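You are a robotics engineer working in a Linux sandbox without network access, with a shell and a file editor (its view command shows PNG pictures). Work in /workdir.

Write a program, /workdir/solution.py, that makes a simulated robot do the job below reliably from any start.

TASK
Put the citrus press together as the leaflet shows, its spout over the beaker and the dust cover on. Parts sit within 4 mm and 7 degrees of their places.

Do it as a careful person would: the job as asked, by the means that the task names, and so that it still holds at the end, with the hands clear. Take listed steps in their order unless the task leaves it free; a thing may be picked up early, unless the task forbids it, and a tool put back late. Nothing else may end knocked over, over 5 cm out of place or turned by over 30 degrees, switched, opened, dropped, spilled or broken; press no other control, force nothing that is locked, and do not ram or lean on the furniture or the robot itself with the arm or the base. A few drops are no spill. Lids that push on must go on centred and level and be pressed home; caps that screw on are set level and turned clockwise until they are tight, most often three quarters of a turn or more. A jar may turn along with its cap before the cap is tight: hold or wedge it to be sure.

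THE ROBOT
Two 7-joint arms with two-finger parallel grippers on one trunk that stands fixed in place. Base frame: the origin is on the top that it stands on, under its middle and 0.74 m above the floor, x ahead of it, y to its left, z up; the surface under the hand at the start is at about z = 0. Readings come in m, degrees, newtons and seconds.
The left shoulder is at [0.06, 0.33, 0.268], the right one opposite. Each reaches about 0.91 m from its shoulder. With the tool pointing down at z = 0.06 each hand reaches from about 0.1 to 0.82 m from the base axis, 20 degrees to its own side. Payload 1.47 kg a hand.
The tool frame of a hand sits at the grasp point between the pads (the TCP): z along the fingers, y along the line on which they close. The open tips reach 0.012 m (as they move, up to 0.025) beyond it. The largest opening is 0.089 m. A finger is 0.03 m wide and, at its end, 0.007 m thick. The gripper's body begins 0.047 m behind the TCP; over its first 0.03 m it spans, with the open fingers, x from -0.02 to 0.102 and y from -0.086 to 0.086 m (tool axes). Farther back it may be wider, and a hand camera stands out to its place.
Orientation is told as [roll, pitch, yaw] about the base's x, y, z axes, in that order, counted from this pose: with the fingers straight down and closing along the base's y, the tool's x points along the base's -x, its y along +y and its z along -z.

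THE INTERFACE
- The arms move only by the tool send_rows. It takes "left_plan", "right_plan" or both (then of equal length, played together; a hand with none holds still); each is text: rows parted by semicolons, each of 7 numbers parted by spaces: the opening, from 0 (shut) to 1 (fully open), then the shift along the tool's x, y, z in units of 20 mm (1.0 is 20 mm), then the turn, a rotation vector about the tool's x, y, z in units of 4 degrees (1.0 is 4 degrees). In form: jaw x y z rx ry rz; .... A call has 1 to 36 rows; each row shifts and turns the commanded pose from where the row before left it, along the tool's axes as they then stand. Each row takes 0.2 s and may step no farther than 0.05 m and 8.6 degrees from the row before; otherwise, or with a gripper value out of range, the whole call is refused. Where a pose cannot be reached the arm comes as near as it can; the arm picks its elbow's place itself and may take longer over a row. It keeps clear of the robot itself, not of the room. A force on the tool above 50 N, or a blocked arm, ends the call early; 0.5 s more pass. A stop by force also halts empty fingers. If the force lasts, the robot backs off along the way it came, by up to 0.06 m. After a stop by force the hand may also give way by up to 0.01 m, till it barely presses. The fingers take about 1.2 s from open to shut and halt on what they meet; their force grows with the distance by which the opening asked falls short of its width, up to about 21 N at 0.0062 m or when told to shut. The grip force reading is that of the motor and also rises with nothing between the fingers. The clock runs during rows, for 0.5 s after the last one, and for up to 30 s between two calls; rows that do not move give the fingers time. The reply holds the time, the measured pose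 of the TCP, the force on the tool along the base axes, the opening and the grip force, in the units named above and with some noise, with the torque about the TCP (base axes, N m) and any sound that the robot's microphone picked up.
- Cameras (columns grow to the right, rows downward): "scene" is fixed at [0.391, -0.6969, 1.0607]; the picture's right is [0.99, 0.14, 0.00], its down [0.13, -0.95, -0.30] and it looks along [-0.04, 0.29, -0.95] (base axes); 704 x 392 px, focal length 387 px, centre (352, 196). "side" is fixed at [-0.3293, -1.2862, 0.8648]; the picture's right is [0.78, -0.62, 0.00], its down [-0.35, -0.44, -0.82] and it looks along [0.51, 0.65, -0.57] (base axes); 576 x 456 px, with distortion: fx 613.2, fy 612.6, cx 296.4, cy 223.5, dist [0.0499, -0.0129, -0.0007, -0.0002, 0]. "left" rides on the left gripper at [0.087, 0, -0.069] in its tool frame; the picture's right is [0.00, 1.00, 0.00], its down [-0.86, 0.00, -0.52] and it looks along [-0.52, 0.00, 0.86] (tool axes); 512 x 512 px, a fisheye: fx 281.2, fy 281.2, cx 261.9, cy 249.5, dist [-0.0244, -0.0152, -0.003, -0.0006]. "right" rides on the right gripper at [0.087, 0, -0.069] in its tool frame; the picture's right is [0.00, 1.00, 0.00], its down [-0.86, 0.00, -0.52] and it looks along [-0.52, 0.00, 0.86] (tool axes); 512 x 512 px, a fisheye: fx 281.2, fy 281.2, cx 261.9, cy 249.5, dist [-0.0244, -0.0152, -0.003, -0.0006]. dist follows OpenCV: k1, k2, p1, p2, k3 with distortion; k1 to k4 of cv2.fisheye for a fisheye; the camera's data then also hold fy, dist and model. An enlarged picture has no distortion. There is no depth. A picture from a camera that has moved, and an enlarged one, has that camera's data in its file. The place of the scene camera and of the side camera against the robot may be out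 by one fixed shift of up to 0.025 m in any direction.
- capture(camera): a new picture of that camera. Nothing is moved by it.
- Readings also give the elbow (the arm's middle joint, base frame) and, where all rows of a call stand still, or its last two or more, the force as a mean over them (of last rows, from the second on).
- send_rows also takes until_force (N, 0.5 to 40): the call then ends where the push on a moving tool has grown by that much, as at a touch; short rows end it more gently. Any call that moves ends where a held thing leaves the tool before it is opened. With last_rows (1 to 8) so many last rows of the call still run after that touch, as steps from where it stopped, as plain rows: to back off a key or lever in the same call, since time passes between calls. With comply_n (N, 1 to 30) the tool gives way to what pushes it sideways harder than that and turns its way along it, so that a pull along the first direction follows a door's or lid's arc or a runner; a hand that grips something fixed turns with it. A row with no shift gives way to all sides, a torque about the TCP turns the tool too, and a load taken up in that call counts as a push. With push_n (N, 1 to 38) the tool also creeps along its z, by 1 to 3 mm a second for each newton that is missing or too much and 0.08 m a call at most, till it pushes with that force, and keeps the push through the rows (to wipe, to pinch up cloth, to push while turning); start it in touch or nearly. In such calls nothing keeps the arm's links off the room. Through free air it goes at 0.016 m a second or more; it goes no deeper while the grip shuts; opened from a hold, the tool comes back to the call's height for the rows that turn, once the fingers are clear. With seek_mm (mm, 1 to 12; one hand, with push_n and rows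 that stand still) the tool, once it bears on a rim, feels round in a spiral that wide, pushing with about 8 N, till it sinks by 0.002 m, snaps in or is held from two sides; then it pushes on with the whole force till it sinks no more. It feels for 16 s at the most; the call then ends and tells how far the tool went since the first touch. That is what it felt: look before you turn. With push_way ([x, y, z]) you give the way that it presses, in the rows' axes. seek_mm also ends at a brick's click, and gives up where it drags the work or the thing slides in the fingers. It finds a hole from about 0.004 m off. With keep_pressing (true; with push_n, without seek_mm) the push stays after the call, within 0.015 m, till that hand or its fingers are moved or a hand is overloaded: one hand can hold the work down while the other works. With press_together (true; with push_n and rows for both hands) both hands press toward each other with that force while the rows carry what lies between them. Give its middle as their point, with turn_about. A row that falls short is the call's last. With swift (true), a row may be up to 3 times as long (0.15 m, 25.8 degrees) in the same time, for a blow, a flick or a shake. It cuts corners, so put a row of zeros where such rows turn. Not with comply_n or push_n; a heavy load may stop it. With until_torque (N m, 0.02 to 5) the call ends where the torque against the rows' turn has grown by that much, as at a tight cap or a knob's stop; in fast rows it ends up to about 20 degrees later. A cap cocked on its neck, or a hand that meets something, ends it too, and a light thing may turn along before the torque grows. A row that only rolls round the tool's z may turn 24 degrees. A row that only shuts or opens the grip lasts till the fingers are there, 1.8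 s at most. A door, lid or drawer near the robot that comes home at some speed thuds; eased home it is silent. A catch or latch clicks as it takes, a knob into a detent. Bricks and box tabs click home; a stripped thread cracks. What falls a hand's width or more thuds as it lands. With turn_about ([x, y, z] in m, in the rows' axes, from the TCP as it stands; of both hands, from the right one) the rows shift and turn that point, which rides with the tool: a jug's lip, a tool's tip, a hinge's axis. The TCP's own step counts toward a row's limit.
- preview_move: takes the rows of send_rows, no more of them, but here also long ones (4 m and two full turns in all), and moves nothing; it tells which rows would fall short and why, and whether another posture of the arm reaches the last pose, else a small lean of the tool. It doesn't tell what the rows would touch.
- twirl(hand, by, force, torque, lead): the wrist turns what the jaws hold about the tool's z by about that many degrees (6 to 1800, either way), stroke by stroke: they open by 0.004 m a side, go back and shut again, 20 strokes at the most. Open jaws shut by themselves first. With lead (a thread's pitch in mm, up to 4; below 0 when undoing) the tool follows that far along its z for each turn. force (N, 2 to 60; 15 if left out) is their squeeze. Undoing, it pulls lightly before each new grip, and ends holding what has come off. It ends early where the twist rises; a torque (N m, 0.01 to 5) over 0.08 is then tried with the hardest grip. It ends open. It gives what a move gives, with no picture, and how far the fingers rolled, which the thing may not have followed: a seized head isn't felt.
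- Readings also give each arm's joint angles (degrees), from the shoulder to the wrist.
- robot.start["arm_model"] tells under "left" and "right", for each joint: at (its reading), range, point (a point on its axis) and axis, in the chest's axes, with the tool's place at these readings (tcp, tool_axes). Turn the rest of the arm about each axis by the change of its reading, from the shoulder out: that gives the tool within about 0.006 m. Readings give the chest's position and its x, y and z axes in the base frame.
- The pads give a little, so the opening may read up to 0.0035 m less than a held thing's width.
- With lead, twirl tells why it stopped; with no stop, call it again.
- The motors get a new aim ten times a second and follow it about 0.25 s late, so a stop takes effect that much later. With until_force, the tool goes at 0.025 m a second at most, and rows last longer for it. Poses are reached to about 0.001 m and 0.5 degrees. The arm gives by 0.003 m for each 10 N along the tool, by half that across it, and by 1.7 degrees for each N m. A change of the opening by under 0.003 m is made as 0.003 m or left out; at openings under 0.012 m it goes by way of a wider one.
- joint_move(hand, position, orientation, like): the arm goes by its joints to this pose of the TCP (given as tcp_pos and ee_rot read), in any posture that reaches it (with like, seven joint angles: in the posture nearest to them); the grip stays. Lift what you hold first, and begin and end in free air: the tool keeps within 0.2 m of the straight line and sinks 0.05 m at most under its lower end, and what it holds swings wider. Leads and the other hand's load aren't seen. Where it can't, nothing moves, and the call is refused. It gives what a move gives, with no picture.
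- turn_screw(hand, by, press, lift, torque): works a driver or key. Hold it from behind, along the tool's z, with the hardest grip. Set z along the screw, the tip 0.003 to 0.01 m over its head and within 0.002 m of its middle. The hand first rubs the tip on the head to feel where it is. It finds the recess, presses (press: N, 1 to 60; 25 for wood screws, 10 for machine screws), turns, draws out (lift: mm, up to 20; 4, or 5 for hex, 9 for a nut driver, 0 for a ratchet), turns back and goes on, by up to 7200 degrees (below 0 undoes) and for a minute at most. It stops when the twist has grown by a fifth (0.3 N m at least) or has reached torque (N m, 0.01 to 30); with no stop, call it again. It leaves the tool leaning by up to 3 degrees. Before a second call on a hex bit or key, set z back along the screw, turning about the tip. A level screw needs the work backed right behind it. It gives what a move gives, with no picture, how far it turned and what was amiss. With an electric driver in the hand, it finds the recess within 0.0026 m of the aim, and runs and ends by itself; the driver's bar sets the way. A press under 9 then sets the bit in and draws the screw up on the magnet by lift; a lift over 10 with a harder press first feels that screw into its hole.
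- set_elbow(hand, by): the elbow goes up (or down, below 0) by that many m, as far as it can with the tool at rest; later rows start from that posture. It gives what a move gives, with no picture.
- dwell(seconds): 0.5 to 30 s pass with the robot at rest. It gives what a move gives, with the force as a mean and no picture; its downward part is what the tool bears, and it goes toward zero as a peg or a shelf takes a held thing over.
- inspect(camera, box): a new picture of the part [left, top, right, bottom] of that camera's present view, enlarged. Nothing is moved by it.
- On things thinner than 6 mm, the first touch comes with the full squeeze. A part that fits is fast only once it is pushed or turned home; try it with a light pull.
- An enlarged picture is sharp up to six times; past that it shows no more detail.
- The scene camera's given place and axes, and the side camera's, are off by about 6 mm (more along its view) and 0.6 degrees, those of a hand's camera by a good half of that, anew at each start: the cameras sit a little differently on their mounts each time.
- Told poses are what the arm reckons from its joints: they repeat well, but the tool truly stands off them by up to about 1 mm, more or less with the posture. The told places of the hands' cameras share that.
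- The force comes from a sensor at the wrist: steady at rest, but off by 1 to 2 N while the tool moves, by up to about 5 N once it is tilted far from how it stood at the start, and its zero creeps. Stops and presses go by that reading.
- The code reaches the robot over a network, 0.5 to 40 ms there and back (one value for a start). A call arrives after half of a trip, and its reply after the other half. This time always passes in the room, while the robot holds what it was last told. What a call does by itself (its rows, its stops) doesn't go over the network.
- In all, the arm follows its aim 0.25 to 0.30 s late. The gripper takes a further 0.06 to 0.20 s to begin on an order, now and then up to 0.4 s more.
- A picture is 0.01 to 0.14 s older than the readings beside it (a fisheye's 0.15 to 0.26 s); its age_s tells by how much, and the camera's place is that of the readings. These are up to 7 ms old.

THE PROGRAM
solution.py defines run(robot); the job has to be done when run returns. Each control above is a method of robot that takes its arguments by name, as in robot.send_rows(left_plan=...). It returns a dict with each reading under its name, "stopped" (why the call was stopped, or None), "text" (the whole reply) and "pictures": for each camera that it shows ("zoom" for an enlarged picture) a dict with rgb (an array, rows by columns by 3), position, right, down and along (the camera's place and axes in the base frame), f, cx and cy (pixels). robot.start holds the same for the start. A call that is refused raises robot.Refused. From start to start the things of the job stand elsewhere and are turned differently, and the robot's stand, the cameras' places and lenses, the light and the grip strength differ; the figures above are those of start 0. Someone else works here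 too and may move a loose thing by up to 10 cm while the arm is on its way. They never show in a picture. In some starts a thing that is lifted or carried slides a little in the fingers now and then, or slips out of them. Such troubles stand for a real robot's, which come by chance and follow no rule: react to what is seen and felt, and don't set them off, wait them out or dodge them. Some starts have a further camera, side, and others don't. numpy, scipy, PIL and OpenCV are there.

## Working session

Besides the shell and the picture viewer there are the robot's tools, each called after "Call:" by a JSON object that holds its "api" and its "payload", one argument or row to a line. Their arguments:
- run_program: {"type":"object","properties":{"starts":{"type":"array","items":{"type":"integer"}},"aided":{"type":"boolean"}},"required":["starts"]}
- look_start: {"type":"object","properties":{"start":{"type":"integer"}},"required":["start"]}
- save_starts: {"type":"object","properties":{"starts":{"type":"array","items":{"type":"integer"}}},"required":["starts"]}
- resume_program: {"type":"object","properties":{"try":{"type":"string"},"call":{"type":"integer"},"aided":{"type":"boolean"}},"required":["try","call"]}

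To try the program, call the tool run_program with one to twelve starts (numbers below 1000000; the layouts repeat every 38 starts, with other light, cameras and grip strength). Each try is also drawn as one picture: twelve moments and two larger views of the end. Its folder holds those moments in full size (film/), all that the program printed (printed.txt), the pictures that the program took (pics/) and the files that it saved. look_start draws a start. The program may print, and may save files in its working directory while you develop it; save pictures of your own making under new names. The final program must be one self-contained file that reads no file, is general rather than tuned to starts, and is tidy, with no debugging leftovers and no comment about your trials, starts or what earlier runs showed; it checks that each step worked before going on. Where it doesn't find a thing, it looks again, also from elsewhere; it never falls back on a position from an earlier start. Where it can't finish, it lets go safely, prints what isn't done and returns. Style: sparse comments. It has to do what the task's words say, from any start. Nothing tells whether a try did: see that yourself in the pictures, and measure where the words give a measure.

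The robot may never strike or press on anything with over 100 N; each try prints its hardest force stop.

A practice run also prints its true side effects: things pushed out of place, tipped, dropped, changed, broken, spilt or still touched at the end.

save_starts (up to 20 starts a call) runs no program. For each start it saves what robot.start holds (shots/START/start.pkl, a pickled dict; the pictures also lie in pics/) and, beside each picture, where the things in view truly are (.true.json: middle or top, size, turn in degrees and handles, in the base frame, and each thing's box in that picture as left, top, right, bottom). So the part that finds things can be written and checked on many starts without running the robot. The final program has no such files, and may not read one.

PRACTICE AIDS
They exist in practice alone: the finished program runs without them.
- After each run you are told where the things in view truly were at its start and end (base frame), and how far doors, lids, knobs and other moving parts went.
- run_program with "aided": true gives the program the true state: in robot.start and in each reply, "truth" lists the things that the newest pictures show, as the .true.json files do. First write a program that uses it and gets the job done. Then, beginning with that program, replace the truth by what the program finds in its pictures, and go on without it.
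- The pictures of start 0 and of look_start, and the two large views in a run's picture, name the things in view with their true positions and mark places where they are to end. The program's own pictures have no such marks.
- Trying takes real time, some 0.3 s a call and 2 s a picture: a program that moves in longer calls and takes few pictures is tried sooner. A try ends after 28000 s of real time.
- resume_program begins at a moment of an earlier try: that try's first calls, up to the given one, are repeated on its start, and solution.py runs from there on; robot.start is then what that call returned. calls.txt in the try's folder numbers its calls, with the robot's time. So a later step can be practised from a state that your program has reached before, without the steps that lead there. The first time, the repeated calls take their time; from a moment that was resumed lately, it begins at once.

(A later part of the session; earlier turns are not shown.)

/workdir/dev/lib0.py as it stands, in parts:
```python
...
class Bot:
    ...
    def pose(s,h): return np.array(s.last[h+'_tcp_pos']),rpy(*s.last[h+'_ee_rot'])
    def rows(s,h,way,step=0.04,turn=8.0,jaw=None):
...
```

View /workdir/tmp/m.png

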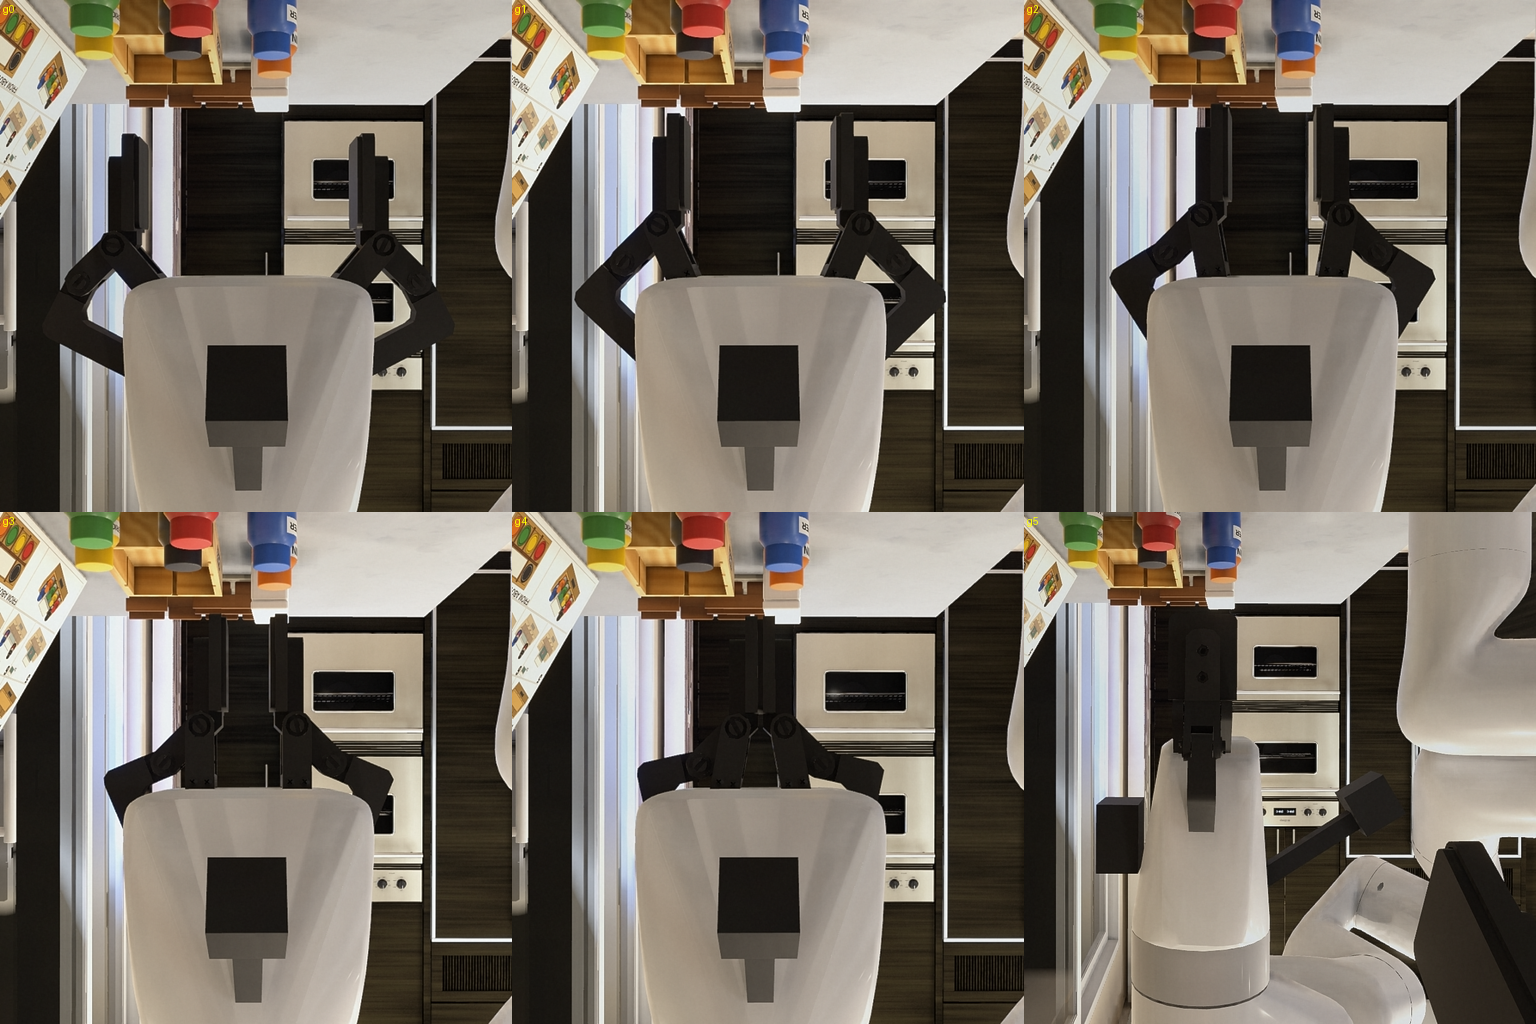

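View /workdir/tmp/m2.png

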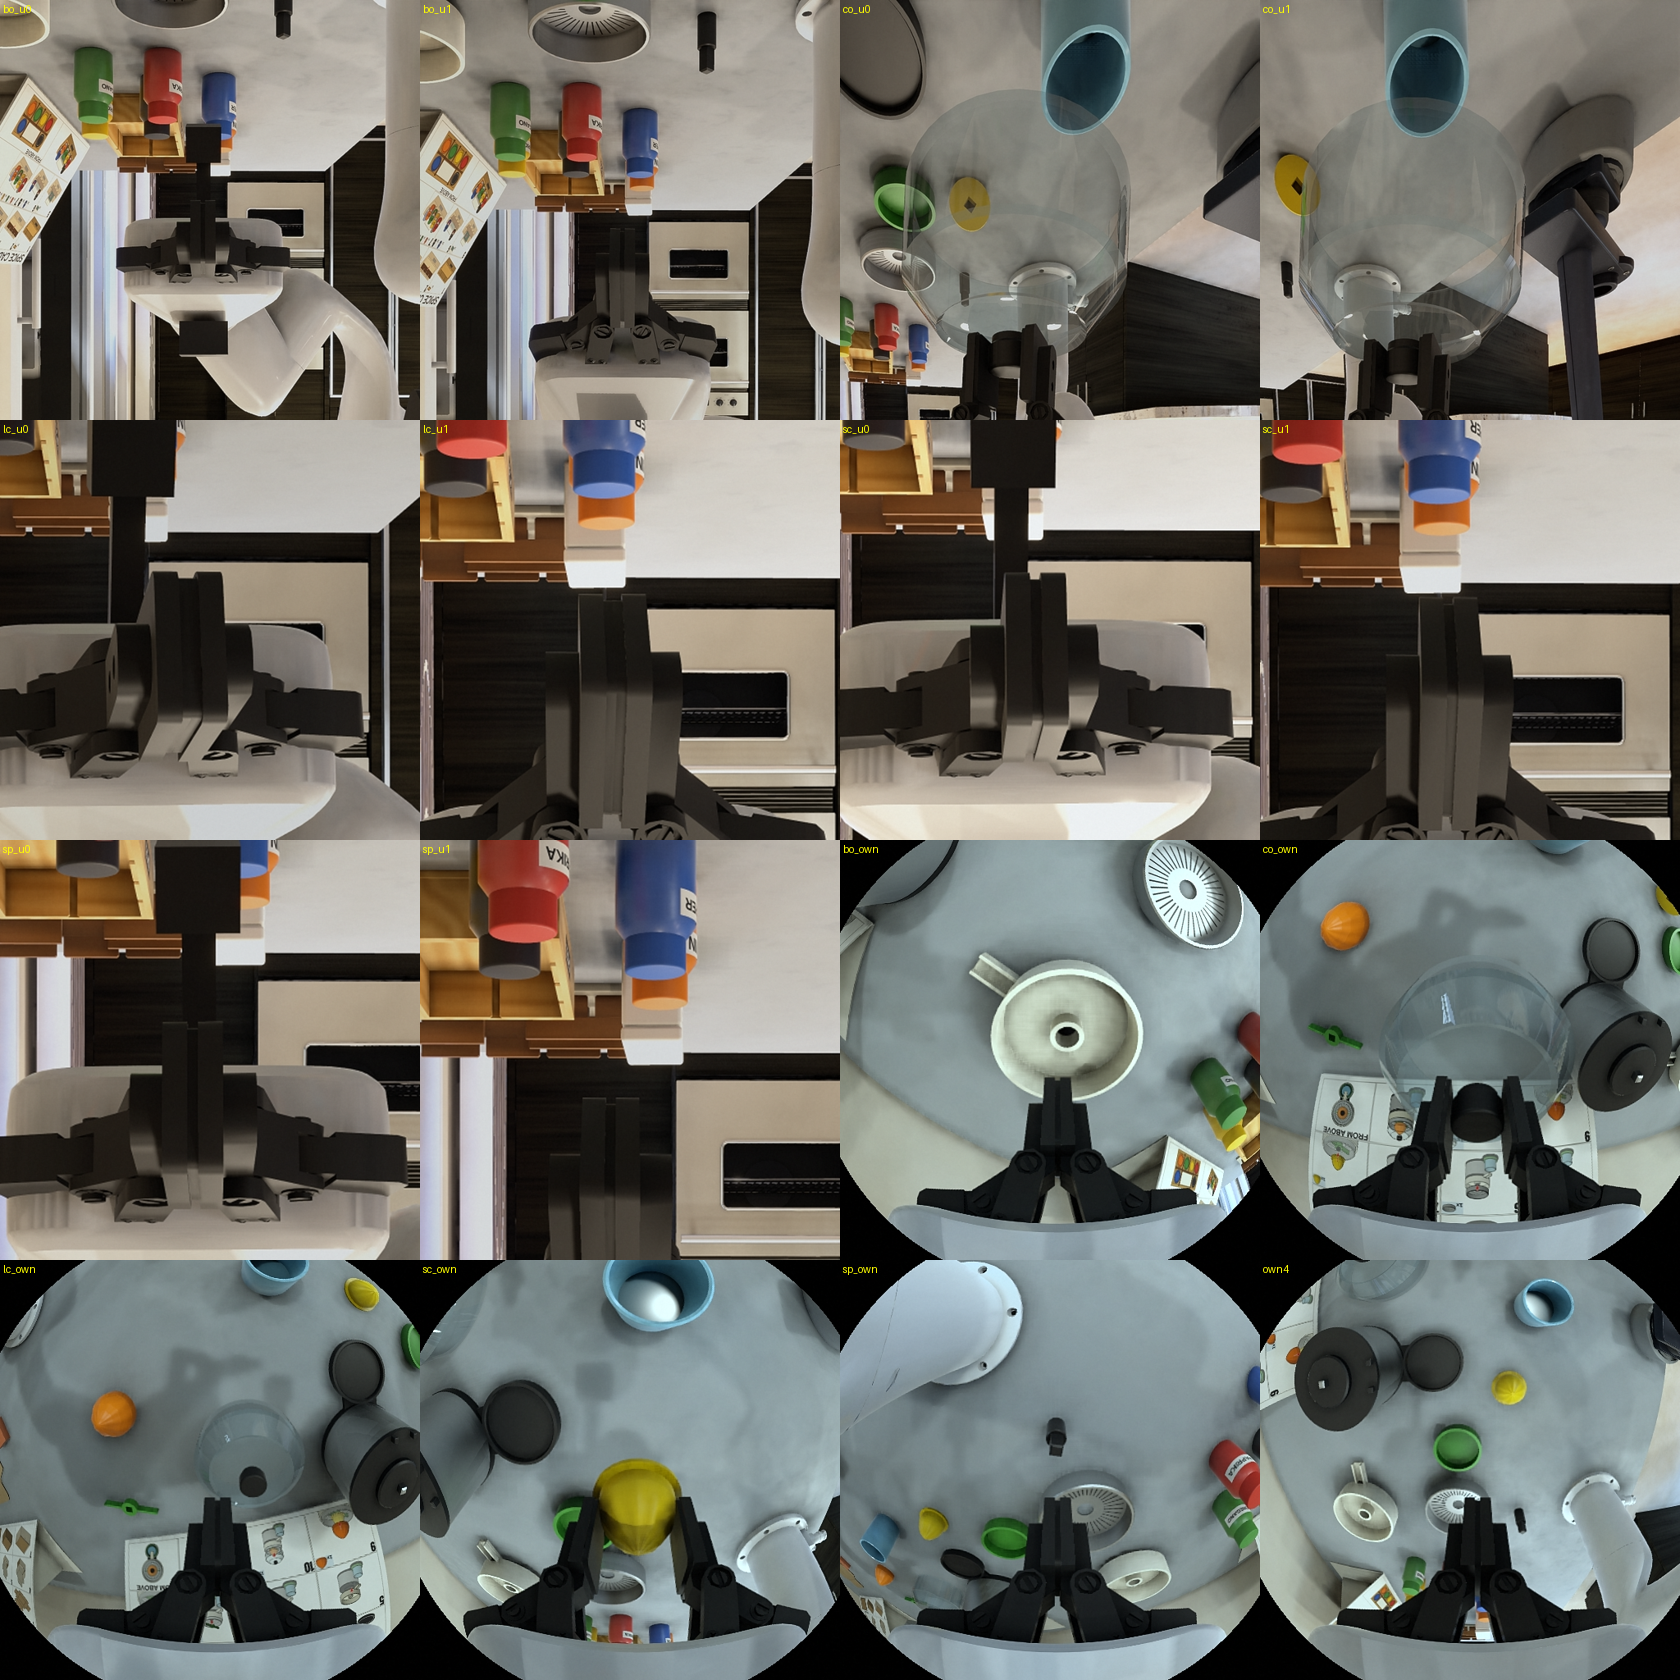

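```bash
cd /workdir; python3 -c "
import cv2,scipy,numpy; print(cv2.__version__,scipy.__version__,numpy.__version__)"; pip list 2>/dev/null | head -30
cat > dev/unproj.py <<'EOF'
import pickle,sys,numpy as np,cv2
# radial profile of edge strength in a top view: prints ray slopes of the strongest rings
d='runs/004_start12/'
for n,c0 in [('sc0',(259,270)),('lc0',(258,267)),('pa0',(259,264)),('ba0',(262,250)),('bt0',(274,254)),('sp0',(264,251)),('st0',(258,254)),('bo0',(210,255)),('co0',(256,258)),('tr0',(257,254)),('di0',(269,252)),('be0',(256,259))]:
    z=pickle.load(open(d+n+'.pkl','rb'))
    g=cv2.GaussianBlur(z['rgb'].astype(np.float32),(0,0),0.8)
    a=np.linspace(0,2*np.pi,360); r=np.arange(3,250,0.5)
    P=cv2.remap(g,(c0[0]+np.outer(np.cos(a),r)).astype('f'),(c0[1]+np.outer(np.sin(a),r)).astype('f'),cv2.INTER_LINEAR)
    e=np.median(np.linalg.norm(np.gradient(P,axis=1),axis=2),0)
    pk=[i for i in range(2,len(r)-2) if e[i]==e[max(0,i-4):i+5].max() and e[i]>0.8]
    print(n,'camz %.4f'%z['position'][2],'f',z['f'],[(round(r[i]/z['f'],4),round(float(e[i]),1)) for i in pk])
EOF
python3 dev/unproj.py | sed 's/np.float64//g'
```

```text
4.12.0 1.16.1 2.3.5
sc0 camz 0.2209 f 1437.7 [((0.0038), 1.6), ((0.0104), 4.6), ((0.0932), 1.5), ((0.0967), 7.0), ((0.1106), 14.9)]
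lc0 camz 0.2252 f 1246.6 [((0.004), 4.1), ((0.0084), 2.4), ((0.134), 10.6)]
pa0 camz 0.2098 f 875.3 [((0.02), 1.6), ((0.028), 14.2), ((0.0657), 14.1)]
ba0 camz 0.3115 f 689.2 [((0.0138), 23.9), ((0.0218), 12.6), ((0.1393), 9.2), ((0.148), 7.8), ((0.2902), 11.0)]
bt0 camz 0.2923 f 1515.0 [((0.0155), 13.6), ((0.0244), 5.0), ((0.0294), 1.0), ((0.1538), 2.8), ((0.1558), 4.0)]
sp0 camz 0.2314 f 1550.1 [((0.0216), 1.2), ((0.0416), 7.2), ((0.0468), 18.3)]
st0 camz 0.2397 f 739.7 [((0.0264), 2.0), ((0.0345), 4.0), ((0.0439), 28.5), ((0.1), 4.9), ((0.2278), 4.9), ((0.2562), 32.6), ((0.2697), 28.7)]
bo0 camz 0.2721 f 540.2 [((0.0213), 0.8), ((0.0444), 30.0), ((0.0611), 11.5), ((0.1092), 0.8), ((0.186), 0.8), ((0.199), 1.0), ((0.211), 1.2), ((0.2369), 2.3), ((0.2647), 13.9), ((0.2842), 25.6)]
co0 camz 0.3003 f 773.9 [((0.0543), 7.8), ((0.0601), 25.0), ((0.1667), 1.7), ((0.1822), 1.1), ((0.1899), 1.2), ((0.2055), 1.1), ((0.2203), 1.3), ((0.2378), 4.0)]
tr0 camz 0.2904 f 1150.1 [((0.1291), 4.6), ((0.1365), 12.3), ((0.1478), 8.1)]
di0 camz 0.2472 f 1142.7 [((0.1234), 0.8), ((0.13), 2.0), ((0.1405), 12.5), ((0.1593), 7.4)]
be0 camz 0.2801 f 1180.6 [((0.0902), 15.4), ((0.1118), 1.5), ((0.119), 12.2), ((0.1266), 17.4), ((0.133), 13.8)]
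```

```bash
cd /workdir; mkdir -p src; cat > src/10_geom.py <<'EOF'
import math

import cv2
import numpy as np
from scipy.optimize import least_squares
from scipy.spatial.transform import Rotation

MM = 0.001


# ---------------------------------------------------------------- poses

def frame(x=0.0, y=0.0, z=0.0, yaw=0.0):
    c, s = math.cos(math.radians(yaw)), math.sin(math.radians(yaw))
    return np.array([[c, -s, 0, x], [s, c, 0, y], [0, 0, 1, z], [0, 0, 0, 1.0]])


def twist(v):
    """Pose from a shift (m) and a rotation vector (rad)."""
    T = np.eye(4)
    T[:3, :3] = cv2.Rodrigues(np.array(v[3:], float))[0]
    T[:3, 3] = v[:3]
    return T


def turn(axis, degrees):
    return twist([0, 0, 0, *(np.radians(degrees) * np.eye(3)['xyz'.index(axis)])])


def inv(T):
    U = np.eye(4)
    U[:3, :3] = T[:3, :3].T
    U[:3, 3] = -T[:3, :3].T @ T[:3, 3]
    return U


def apply(T, P):
    return np.asarray(P) @ T[:3, :3].T + T[:3, 3]


def norm(v):
    return np.linalg.norm(v, axis=-1)


def wrap(a, period=360.0):
    return (a + period / 2) % period - period / 2


def yaw_of(T):
    return math.degrees(math.atan2(T[1, 0] - T[0, 1], T[0, 0] + T[1, 1]))


def tilt_of(T):
    return math.degrees(math.acos(np.clip(T[2, 2], -1, 1)))


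def gap(A, B):
    """Distance (m) and angle (degrees) between two poses."""
    c = (np.trace(A[:3, :3].T @ B[:3, :3]) - 1) / 2
    return norm(A[:3, 3] - B[:3, 3]), math.degrees(math.acos(np.clip(c, -1, 1)))


# ---------------------------------------------------------------- shapes

class Shape:
    """Turned profiles (x, y, [(r, z), ...]) and tapered blocks (x, y, z0, z1, hx0, hy0, hx1, hy1), in mm.

    Blocks listed as marks are drawn but hide nothing."""

    def __init__(self, turned=(), blocks=(), marks=(), step=2.5):
        self.segments, self.planes, self.rings, lines = [], [], [], []
        for x, y, profile in turned:
            p = np.array(profile, float) * MM
            d = np.diff(p, axis=0)
            n = np.column_stack([d[:, 1], -d[:, 0]]) / norm(d)[:, None]
            closed = np.allclose(p[0], p[-1])
            for i in range(len(d)):
                self.segments.append([x * MM, y * MM, *p[i], *p[i + 1], *n[i]])
                if p[i, 0] > 0 and (i or closed):
                    self.rings.append([x * MM, y * MM, *p[i], *n[i - 1], *n[i]])
        for k, (x, y, z0, z1, *half) in enumerate([*blocks, *marks]):
            half = (half * 2)[:4]
            signs = np.array([[1, 1], [-1, 1], [-1, -1], [1, -1]])
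            lo = np.column_stack([signs * half[:2] + (x, y), [z0] * 4]) * MM
            hi = np.column_stack([signs * half[2:] + (x, y), [z1] * 4]) * MM
            lines += [(c[i - 1], c[i]) for c in (lo, hi) for i in range(4)] + list(zip(lo, hi))
            if k < len(blocks):
                n = np.cross(np.roll(lo, -1, 0) - lo, hi - lo)
                n = np.vstack([n / norm(n)[:, None], [0, 0, -1], [0, 0, 1]])
                self.planes.append(np.column_stack([n, (n * np.vstack([lo, lo[:1], hi[:1]])).sum(1)]))
        self.segments = np.array(self.segments).reshape(-1, 8)
        self.planes = np.array(self.planes).reshape(-1, 6, 4)
        self.step = step * MM
        P, D, outline = [np.zeros((0, 3))], [np.zeros((0, 3))], [np.zeros((0, 2, 3))]
        for a, b in lines:
            if norm(b - a) > 2.5 * MM:
                p, d = self.along(a, b)
                P, D, outline = P + [p], D + [d], outline + [np.zeros((len(p), 2, 3))]
        for x, y, r, z, *n in self.rings:
            a = np.linspace(0, 2 * np.pi, int(np.clip(2 * np.pi * r / self.step, 16, 96)), endpoint=False)
            c, s, o = np.cos(a), np.sin(a), np.ones(len(a))
            P.append(np.column_stack([x + r * c, y + r * s, z * o]))
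            D.append(np.column_stack([-s, c, 0 * o]))
            smooth = n[0] * n[2] + n[1] * n[3] > 0.85
            outline.append(smooth * np.stack([np.column_stack([u * c, u * s, v * o]) for u, v in (n[:2], n[2:])], 1))
        self.points, self.tangents, self.faces = np.vstack(P), np.vstack(D), np.vstack(outline)
        lo, hi = self.points.min(0), self.points.max(0)
        self.middle = (lo + hi) / 2
        self.radius = norm(self.points - self.middle).max()

    def along(self, a, b):
        n = int(np.clip(round(norm(b - a) / self.step), 2, 30))
        return a + np.outer((np.arange(n) + 0.5) / n, b - a), np.tile((b - a) / norm(b - a), (n, 1))

    def edges(self, eye):
        """Points and directions of the creases and of the outline as seen from eye."""
        facing = (self.faces * (eye - self.points)[:, None]).sum(2)
        keep = facing[:, 0] * facing[:, 1] <= 0
        P, D = [self.points[keep]], [self.tangents[keep]]
        for x, y, r0, z0, r1, z1, nr, nz in self.segments:
            if abs(nr) < 0.05 or nr < 0 or abs(z1 - z0) < 2.5 * MM:
                continue
            c = (r0 - nz / nr * (eye[2] - z0)) / max(math.hypot(eye[0] - x, eye[1] - y), 1e-6)
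            if abs(c) < 1:
                for side in (-1, 1):
                    a = math.atan2(eye[1] - y, eye[0] - x) + side * math.acos(c)
                    ends = [np.array([x + r * math.cos(a), y + r * math.sin(a), z]) for r, z in ((r0, z0), (r1, z1))]
                    p, d = self.along(*ends)
                    P, D = P + [p], D + [d]
        return np.vstack(P), np.vstack(D)

    def cast(self, eye, rays):
        """Distance from eye along each unit ray to the first surface."""
        best = np.full(len(rays), np.inf)
        to = self.middle - eye
        near = np.flatnonzero(to @ to - (rays @ to) ** 2 < self.radius ** 2)
        d = rays[near]
        dx, dy, dz = d.T[:, :, None]
        hits = [np.full((len(d), 1), np.inf)]
        with np.errstate(all='ignore'):
            if len(self.segments):
                x, y, r0, z0, r1, z1 = self.segments.T[:6]
                ox, oy, flat = eye[0] - x, eye[1] - y, z0 == z1
                t = (z0 - eye[2]) / dz
                r = np.hypot(ox + t * dx, oy + t * dy)
                hits.append(np.where(flat & ((r - r0) * (r - r1) <= 0), t, np.inf))
                k = (r1 - r0) / (z1 - z0)
                e = r0 + k * (eye[2] - z0)
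                a, b = dx * dx + dy * dy - (k * dz) ** 2, ox * dx + oy * dy - e * k * dz
                root = np.sqrt(b * b - a * (ox * ox + oy * oy - e * e))
                for t in ((-b - root) / a, (-b + root) / a):
                    z = eye[2] + t * dz
                    hits.append(np.where(~flat & ((z - z0) * (z - z1) <= 0), t, np.inf))
            if len(self.planes):
                slope = np.einsum('ni,bfi->nbf', d, self.planes[..., :3]) + 1e-12
                t = (self.planes[..., 3] - self.planes[..., :3] @ eye) / slope
                enter, leave = np.where(slope < 0, t, -np.inf).max(2), np.where(slope > 0, t, np.inf).min(2)
                hits.append(np.where(enter < leave, enter, np.inf))
        t = np.hstack(hits)
        best[near] = np.where(t > 0, t, np.inf).min(1)
        return best


def depth_to(bodies, eye, rays):
    """Distance along rays (base frame) to the nearest of the (shape, pose) bodies."""
    best = np.full(len(rays), np.inf)
    for shape, T in bodies:
        best = np.minimum(best, shape.cast(apply(inv(T), eye), rays @ T[:3, :3]))
    return best


# ---------------------------------------------------------------- pictures

class View:
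    def __init__(self, picture, mount=np.eye(4)):
        self.rgb = np.ascontiguousarray(picture['rgb'])
        self.h, self.w = self.rgb.shape[:2]
        self.told = np.eye(4)
        self.told[:3] = np.column_stack([picture[k] for k in ('right', 'down', 'along', 'position')])
        u, _, vt = np.linalg.svd(self.told[:3, :3])
        self.told[:3, :3] = u @ vt
        self.f = np.array([picture['f'], picture.get('fy', picture['f'])])
        self.centre = np.array([picture['cx'], picture['cy']]) - PIXEL_MIDDLE
        self.fisheye = picture.get('model') == 'fisheye'
        self.k = list(picture['dist']) if picture.get('dist') is not None else [0.0] * 4
        self.fields = {}
        self.set_mount(mount)

    def set_mount(self, mount):
        self.pose = self.told @ mount
        self.eye = self.pose[:3, 3]

    def project(self, P):
        q = (np.asarray(P) - self.eye) @ self.pose[:3, :3]
        r = np.hypot(q[..., 0], q[..., 1]) + 1e-12
        if self.fisheye:
            a = np.minimum(np.arctan2(r, q[..., 2]), 1.45)
            s = a * (1 + sum(k * a ** (2 * i + 2) for i, k in enumerate(self.k)))
        else:
            a = np.minimum(r / np.maximum(q[..., 2], 1e-6), 1.5 if self.k[0] else 50)
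            s = a * (1 + self.k[0] * a ** 2 + self.k[1] * a ** 4)
        return q[..., :2] * (s / r)[..., None] * self.f + self.centre

    def rays(self, uv):
        q = (np.asarray(uv, float) - self.centre) / self.f
        s = norm(q) + 1e-12
        a = s.copy()
        for _ in range(8):
            a = s / np.maximum(1 + sum(k * a ** (2 * i + 2) for i, k in enumerate(self.k[:4 if self.fisheye else 2])), 0.7)
        a = a if self.fisheye else np.arctan(a)
        d = np.concatenate([q * (np.sin(a) / s)[..., None], np.cos(a)[..., None]], -1)
        return d @ self.pose[:3, :3].T

    def on_plane(self, uv, z):
        d = self.rays(uv)
        return self.eye + d * ((z - self.eye[2]) / np.minimum(d[..., 2], -0.02))[..., None]

    def inside(self, uv, margin=3):
        ok = (uv.min(-1) >= margin) & (uv[..., 0] < self.w - 1 - margin) & (uv[..., 1] < self.h - 1 - margin)
        return ok & (norm(uv - self.centre) < 0.54 * self.w - margin) if self.fisheye else ok

    def scale(self, P):
        """Pixels a metre at P."""
        return self.f[0] / norm(np.asarray(P) - self.eye)

    def gradients(self):
        if 'g' not in self.fields:
            g = cv2.GaussianBlur(np.log(self.rgb.astype(np.float32) + 25), (0, 0), 0.9)
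            gx, gy = (cv2.Sobel(g, cv2.CV_32F, *d, scale=0.125) for d in ((1, 0), (0, 1)))
            self.fields['g'] = gx, gy, float(np.median(np.sqrt((gx * gx + gy * gy).sum(2))[::3, ::3])) + 0.002
        return self.fields['g']

    def grain(self, blur):
        """Edge direction as a doubled angle, its length saturating with contrast."""
        key = round(2 * math.log2(max(blur, 0.7)))
        if key not in self.fields:
            gx, gy, noise = self.gradients()
            xx, yy, xy = (gx * gx).sum(2), (gy * gy).sum(2), (gx * gy).sum(2)
            field = np.dstack([xx - yy, 2 * xy]) / (xx + yy + (4 * noise) ** 2)[..., None]
            self.fields[key] = cv2.GaussianBlur(field, (0, 0), 2 ** (key / 2))
        return self.fields[key]

    def sample(self, image, uv):
        flat = uv.reshape(-1, 2).astype(np.float32)
        n = len(flat)
        grid = np.resize(flat, (max(1, -(-n // 1024)), 1024, 2)) if n else np.zeros((1, 1, 2), np.float32)
        out = cv2.remap(image, grid, None, cv2.INTER_LINEAR)
        return out.reshape(-1, *image.shape[2:])[:n].reshape(*uv.shape[:-1], *image.shape[2:])

    def visible_edges(self, shape, T, hiding=()):
        """The shape's edge points and directions (own frame) that this view can see."""
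        P, D = shape.edges(apply(inv(T), self.eye))
        W = apply(T, P)
        keep = self.inside(self.project(W)) & (W[:, 2] > -2 * MM)
        P, D, W = P[keep], D[keep], W[keep]
        dist = norm(W - self.eye)
        keep = depth_to([(shape, T), *hiding], self.eye, (W - self.eye) / dist[:, None]) > dist - 0.4 * MM
        return P[keep], D[keep]

    def normals(self, T, P, D):
        uv = self.project(apply(T, P))
        t = self.project(apply(T, P + 0.2 * MM * D)) - uv
        return uv, np.column_stack([-t[:, 1], t[:, 0]]) / (norm(t)[:, None] + 1e-9)

    def match(self, uv, n, reach):
        """For each point the likeliest edge along its normal: offset in pixels and weight."""
        gx, gy, noise = self.gradients()
        s = np.arange(-math.ceil(reach) - 1, math.ceil(reach) + 2)
        at = uv[:, None] + s[None, :, None] * n[:, None]
        x, y, nx, ny = self.sample(gx, at), self.sample(gy, at), n[:, :1, None], n[:, 1:, None]
        e, cross = norm(x * nx + y * ny), norm(y * nx - x * ny)
        a, m, b = e[:, :-2], e[:, 1:-1], e[:, 2:]
        offset = s[1:-1] + np.clip(0.5 * (a - b) / np.minimum(a - 2 * m + b, -1e-9), -0.5, 0.5)
        good = (m >= a) & (m > b) & (m > 2 * noise) & (cross[:, 1:-1] < 0.5 * m) & (abs(offset) < reach)
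        strength = good * m / (m + 6 * noise)
        pick = np.arange(len(uv)), (strength * np.exp(-2 * (offset / reach) ** 2)).argmax(1)
        return offset[pick], strength[pick]


PIXEL_MIDDLE = 0.5
EOF
cat > dev/shapes0.py <<'EOF'
G=dict(
sc=lambda p:dict(turned=[(0,0,[(0,0),(p[0],0),(p[0],p[1]),(p[2],p[1]),(p[2],p[3]),(p[4],20),(p[5],30),(2,p[6]),(0,p[6])])]),
lc=lambda p:dict(turned=[(0,0,[(0,0),(p[0],0),(p[0],p[1]),(p[2],24),(p[3],36),(1,p[4]),(0,p[4])])]),
pa=lambda p:dict(turned=[(0,0,[(0,0),(p[0],0),(p[0],p[1]),(0,p[1])])],blocks=[(0,0,p[5],p[2],p[3],p[4])],marks=[(0,0,p[1],p[1],p[6],p[6])]),
sp=lambda p:dict(turned=[(0,0,[(0,0),(p[0],0),(p[0],p[1]-p[2]),(p[0]-p[2],p[1]),(0,p[1])])],blocks=[(0,0,p[1],p[4],p[3],p[3]),(0,0,p[4],p[5],p[3],p[3],p[6],p[6])],step=1.5),
st=lambda p:dict(turned=[(0,0,[(p[0],0),(p[1],0),(p[1],p[2]),(p[3],p[4]),(p[5],p[4]),(p[5],p[6]),(p[0],p[6]),(p[0],0)])]),
bo=lambda p:dict(turned=[(0,0,[(p[0],0),(p[1],0),(p[1],p[2]),(p[3],p[2]),(p[3],p[4]),(p[5],p[4]),(p[5],p[6]),(p[0],p[6]),(p[0],0)])],blocks=[(0,-(p[7]+61)/2,p[8],p[9],p[10],(p[7]-61)/2),(p[10]-1.5,-(p[7]+61)/2,p[9],p[11],1.5,(p[7]-61)/2),(-p[10]+1.5,-(p[7]+61)/2,p[9],p[11],1.5,(p[7]-61)/2)]),
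co=lambda p:dict(turned=[(0,0,[(0,p[0]),(p[1],p[0]),(p[1],p[2]),(p[3],p[2]),(p[3],p[4]-1),(p[3]-1,p[4]),(0,p[4])])]),
cg=lambda p:dict(turned=[(0,0,[(0,0),(p[0],0),(p[0],p[1]),(p[2],p[3]),(p[4],p[3]),(p[4],p[5]-1),(p[4]-1,p[5]),(0,p[5])])]),
di=lambda p:dict(turned=[(0,0,[(0,0),(p[0],0),(p[0],p[1]),(p[2],p[1]),(p[2],p[3]),(0,p[3])])]),
be=lambda p:dict(turned=[(0,0,[(0,0),(p[0],0),(p[1],p[2]-p[3]),(p[1]-p[3],p[2]),(p[4],p[2]),(p[5],p[6]),(0,p[6])])]),
ba=lambda p:dict(turned=[(0,0,[(0,0),(p[0],0),(p[0],p[1]),(p[2],p[1]),(p[2],p[3]),(p[4],p[3]),(p[4],p[5]),(p[6],p[5]),(p[6],p[7]),(p[8],p[9]),(0,p[9])]),
   (0,-p[10],[(0,0),(p[11],0),(p[11],p[12]),(p[13],p[12]),(p[13],p[14]),(0,p[14])])],
   blocks=[(0,0,p[9],p[15],p[16],p[16]),(0,0,p[15],p[17],p[16],p[16],p[18],p[18]),(p[19],-p[20],p[5],p[21],3,3),(-p[19],-p[20],p[5],p[21],3,3)]),
)
P0=dict(sc=[24,2.5,20.5,11,17.5,11,38],lc=[28.5,10,24,16,48],pa=[13,12,11,46,2,1,5.4],sp=[9,30,1,5,51,53,3.5],st=[10.5,56,29,55,30,53,3],
 bo=[9.5,62,45,58,10,14,30,100,8,11,10,20],co=[70,11,74,13,86],cg=[61.5,45,40,70,13,86],di=[35,19,31,3],be=[28,28.3,66,1,25.5,25,3],
 ba=[62,8,61,96,62,98,30.5,102,29,104,102,40,11,36.5,4,111,4,113,2.5,14,54,105])
EOF
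cat > dev/measure.py <<'EOF'
import sys,pickle,glob
exec(open('src/10_geom.py').read()); exec(open('dev/shapes0.py').read())
np.set_printoptions(precision=2,suppress=True,linewidth=200)
d='runs/004_start12/'
ba=frame(0.384,0.113,0,-89)@frame(0,0.04); bo=frame(0.494,0.297,0,-149)@frame(0,0.019)
POSE=dict(sc=frame(.218,-.264),lc=frame(.238,-.154),pa=frame(.242,-.036,0,-3),be=frame(.416,-.271),cg=frame(.416,-.071),ba=ba,di=frame(.165,.092),sp=frame(.211,.223,0,-174),st=frame(.289,.371),bo=bo)
FILES={k:[k+str(i) for i in range(3)] for k in POSE}; FILES['cg']=['co0','co1','co2']; FILES['ba']+=['bt0','bt1','bt2','tr0','tr1','tr2']
def coarse(v,sh,T):
    P,D=v.visible_edges(sh,T); uv,n=v.normals(T,P,D); w=np.column_stack([n[:,0]**2-n[:,1]**2,2*n[:,0]*n[:,1]])
    s=np.arange(-40,41,1.); g=np.stack(np.meshgrid(s,s),-1).reshape(-1,2)
    sc=(v.sample(v.grain(1.5),uv[None]+g[:,None])*w).sum((1,2)); b=g[sc.argmax()]
    dist=norm(apply(T,sh.middle)-v.eye)
    v.set_mount(twist([-b[0]*dist/v.f[0],-b[1]*dist/v.f[1],0,0,0,0])); return np.array([-b[0]*dist/v.f[0],-b[1]*dist/v.f[1],0])
def draw(v,sh,T):
    im=v.rgb.copy(); P,D=v.visible_edges(sh,T)
    for u in v.project(apply(T,P)): cv2.circle(im,(int(round(u[0]*16)),int(round(u[1]*16))),14,(255,0,255),-1,cv2.LINE_AA,4)
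    return im
for k in sys.argv[1:]:
    V=[View(pickle.load(open(d+f+'.pkl','rb'))) for f in FILES[k]]
    p=np.array(P0[k],float); T=POSE[k]; sh=Shape(**G[k](p))
    offs=np.array([coarse(v,sh,T) for v in V]); dy=0.
    for reach in (10,8,6,5,4,3,3,2.5,2,2):
        sh=Shape(**G[k](p)); Ty=T@frame(yaw=dy); rows=[];res=[];W=[]
        for i,v in enumerate(V):
            v.set_mount(twist([*offs[i],0,0,0]))
            P,D=v.visible_edges(sh,Ty); uv,n=v.normals(Ty,P,D); o,w=v.match(uv,n,reach)
            J=np.zeros((len(P),len(p)+3*len(V)+1))
            eye=apply(inv(Ty),v.eye); PA,_=sh.edges(eye); idx=np.array([np.argmin(norm(PA-q)) for q in P])
            for j in range(len(p)):
                for e in (0.01,-0.01):
                    q=p.copy(); q[j]+=e; PB,_=Shape(**G[k](q)).edges(eye)
                    if len(PB)==len(PA) and norm(PB-PA).max()<0.001: J[:,j]=((v.project(apply(Ty,PB[idx]))-uv)*n).sum(1)/e; break
            J[:,-1]=((v.project(apply(Ty@frame(yaw=0.01),P))-uv)*n).sum(1)/0.01
            for j in range(3):
                e=offs[i].copy(); e[j]+=1e-5; v.set_mount(twist([*e,0,0,0])); J[:,len(p)+3*i+j]=((v.project(apply(Ty,P))-uv)*n).sum(1)/0.01
            v.set_mount(twist([*offs[i],0,0,0]))
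            rows.append(J); res.append(o); W.append(w/(1+(o/(0.4*reach))**2))
        J=np.vstack(rows); r=np.concatenate(res); w=np.concatenate(W)
        lam=np.r_[np.full(len(p),1.0),np.tile([.01,.01,3.],len(V)),1.]; cur=np.r_[p-P0[k],offs.ravel()*1000,dy]
        x=np.linalg.solve(J.T@(J*w[:,None])+np.diag(lam),J.T@(w*r)-lam*cur)
        p+=x[:len(p)]; offs+=x[len(p):-1].reshape(-1,3)/1000; dy+=x[-1]
    print(k,p,'\n   yaw',round(dy,2),'offs',(offs*1000).ravel(),'rms',np.sqrt((w*r*r).sum()/w.sum()).round(2))
    sh=Shape(**G[k](p)); ims=[draw(v,sh,T@frame(yaw=dy)) for v in V]
    cv2.imwrite('tmp/fit_%s.png'%k,np.vstack([np.hstack(ims[i:i+3]) for i in range(0,len(ims),3)])[...,::-1])
EOF
time python3 dev/measure.py sc lc pa be cg ba di sp st bo
```

```text
sc [23.99  2.92 20.05 12.77 17.61 11.5  37.88] 
   yaw 0.0 offs [ 0.34 -1.87  0.56  1.29 -1.62 -0.26  0.23 -0.62 -0.31] rms 0.4
lc [28.39 12.74 24.21 16.24 48.4 ] 
   yaw -0.0 offs [ 0.96 -1.23  0.69  0.28 -0.97 -0.46  1.69 -1.41 -0.07] rms 0.33
pa [13.   11.97 11.35 45.85  1.94  0.55  5.39] 
   yaw 0.36 offs [-0.24 -1.06  0.07  0.59 -1.23  0.07  0.74 -1.44 -0.14] rms 0.3
be [28.2  28.7  65.58  1.56 25.43 25.09  2.78] 
   yaw -0.0 offs [ 0.52 -0.28  0.41  1.23 -1.7   0.21  0.39 -2.7  -0.65] rms 0.48
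cg [61.46 42.04 42.61 65.9  12.7  86.04] 
   yaw -0.0 offs [ 1.   -0.15 -0.39  0.01 -1.83  0.07 -0.13 -1.66  0.01] rms 0.51
ba [ 62.02   7.44  62.14  96.77  62.18  96.78  30.47 102.61  29.04 103.63 102.76  39.93  11.61  36.72   7.1  112.43   4.23 114.11   2.64  14.45  55.58 103.59] 
   yaw -0.49 offs [-0.98  1.32  1.57 -1.63  0.46  0.57 -2.41 -0.49  1.34 -1.32 -0.71  0.29 -2.3  -0.54 -1.09 -1.99  0.58 -1.52 -1.36 -2.13 -0.89  0.41 -0.22 -0.23  1.48  0.11  0.16] rms 0.51
di [35.71 18.16 31.52  2.5 ] 
   yaw -0.0 offs [-1.05  1.37  0.52 -0.06  0.81  1.91 -0.95  3.71 -2.39] rms 0.52
sp [ 9.25 32.03  1.    5.16 53.25 54.76  3.64] 
   yaw -0.99 offs [-0.24 -0.2   0.36  0.51  0.41  0.05  2.09  0.78  0.  ] rms 0.38
st [10.56 56.65 28.1  54.98 29.56 53.94  2.83] 
   yaw -0.0 offs [ 0.08 -0.17 -0.21  0.37  1.8  -0.34  0.51  1.02  0.63] rms 0.65
bo [ 10.23  63.41  47.33  59.15  13.95  14.85  33.   102.09   4.58   8.9   10.06  18.23] 
   yaw -0.12 offs [ 0.16  0.48  1.65 -0.18  0.02 -0.37 -0.09  1.29 -0.46] rms 0.39
real	0m17.350s
user	0m17.321s
sys	0m0.746s
```

```bash
cd /workdir; python3 - <<'EOF'
s=open('dev/measure.py').read()
s=s.replace("np.tile([.01,.01,3.],len(V)),1.];","np.tile([.01,.01,.03],len(V)),1.]; lam[FIX[k]]=1e5;")
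s=s.replace("def coarse","FIX=dict(sc=[0,6],lc=[0,4],pa=[0,1,3],be=[2],cg=[0,5],ba=[0,17],di=[0,1],sp=[0,5],st=[1,4],bo=[1,2])\ndef coarse")
open('dev/measure.py','w').write(s)
s=open('dev/shapes0.py').read()
s=s.replace("bo=[9.5,62,45,58,10,14,30,100,8,11,10,20]","bo=[10,62,45,58,12,14.5,32,100,4,8,10,17]").replace("lc=[28.5,10,","lc=[28.5,12,").replace("sc=[24,2.5,20.5,11,","sc=[24,3,20,12,").replace("cg=[61.5,45,40,70,","cg=[61.5,42,42,66,").replace("[62,8,61,96,62,98,30.5,102,29,104,102,40,11,36.5,4,111,4,113,2.5,14,54,105]","[62,8,61,93,62,96,30,101.5,28.5,103,102,40,11,36.5,6,111.5,4,113,2.5,14,55,103]")
open('dev/shapes0.py','w').write(s)
EOF
python3 dev/measure.py sc lc pa be cg ba di sp st bo; python3 - <<'EOF'
import cv2,numpy as np
cv2.imwrite('/workdir/tmp/m.png',np.vstack([cv2.imread('/workdir/tmp/fit_%s.png'%k) for k in ('bo','cg','st')]))
EOF
```

```text
sc [24.    2.94 20.06 12.88 17.61 11.54 38.  ] 
   yaw 0.0 offs [ 0.34 -1.87  0.47  1.29 -1.6  -0.44  0.23 -0.58 -0.57] rms 0.4
lc [28.5  13.   24.38 16.48 48.  ] 
   yaw 0.0 offs [ 0.97 -1.23 -0.34  0.28 -0.86 -1.68  1.7  -1.3  -1.15] rms 0.33
pa [13.   12.   11.38 46.    1.95  0.57  5.4 ] 
   yaw 0.36 offs [-0.24 -1.06 -0.34  0.59 -1.22 -0.27  0.74 -1.42 -0.71] rms 0.31
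be [28.4  28.88 66.    1.57 25.59 25.25  2.79] 
   yaw -0.0 offs [ 0.53 -0.28 -1.38  1.23 -1.58 -1.57  0.39 -2.54 -2.56] rms 0.48
cg [61.5  42.01 43.02 65.04 12.75 86.  ] 
   yaw -0.0 offs [ 0.87 -0.1  -0.73 -0.   -1.86 -0.12 -0.12 -1.71  0.15] rms 0.44
ba [ 62.     7.72  61.89  91.61  62.08  96.82  30.58  99.89  30.07 102.17 103.16  40.14  12.15  37.06   7.65 111.25   4.35 113.     2.72  14.4   55.6  103.49] 
   yaw -0.37 offs [-0.92  1.8   2.04 -1.64  0.45  0.96 -2.42 -0.49  1.54 -1.35 -0.58 -3.4  -2.39 -1.17 -6.17 -2.04 -0.2  -6.48 -1.7  -2.53 -3.65  0.23 -0.25 -3.53  1.52  0.12 -3.29] rms 0.59
di [35.   19.   30.89  3.7 ] 
   yaw -0.0 offs [-1.    0.97  4.35 -0.06  1.24  5.36 -0.81  4.43 -3.01] rms 0.53
sp [ 9.   30.99  0.99  5.01 51.56 53.    3.53] 
   yaw -0.96 offs [-0.22 -0.26  7.18  0.45 -0.17  6.79  2.05 -0.04  6.68] rms 0.38
st [10.6  56.   28.45 54.45 30.   54.24  3.18] 
   yaw 0.0 offs [ 0.06 -0.18 -2.13  0.57  2.03  1.15  0.59  1.4   2.29] rms 0.68
bo [10.04 62.   45.   57.83 12.84 14.56 31.06 99.79  2.9   3.03  9.85 16.44] 
   yaw -0.17 offs [-0.15  0.5   9.3  -0.62 -0.99  6.58 -0.45 -0.17  6.15] rms 0.27
```

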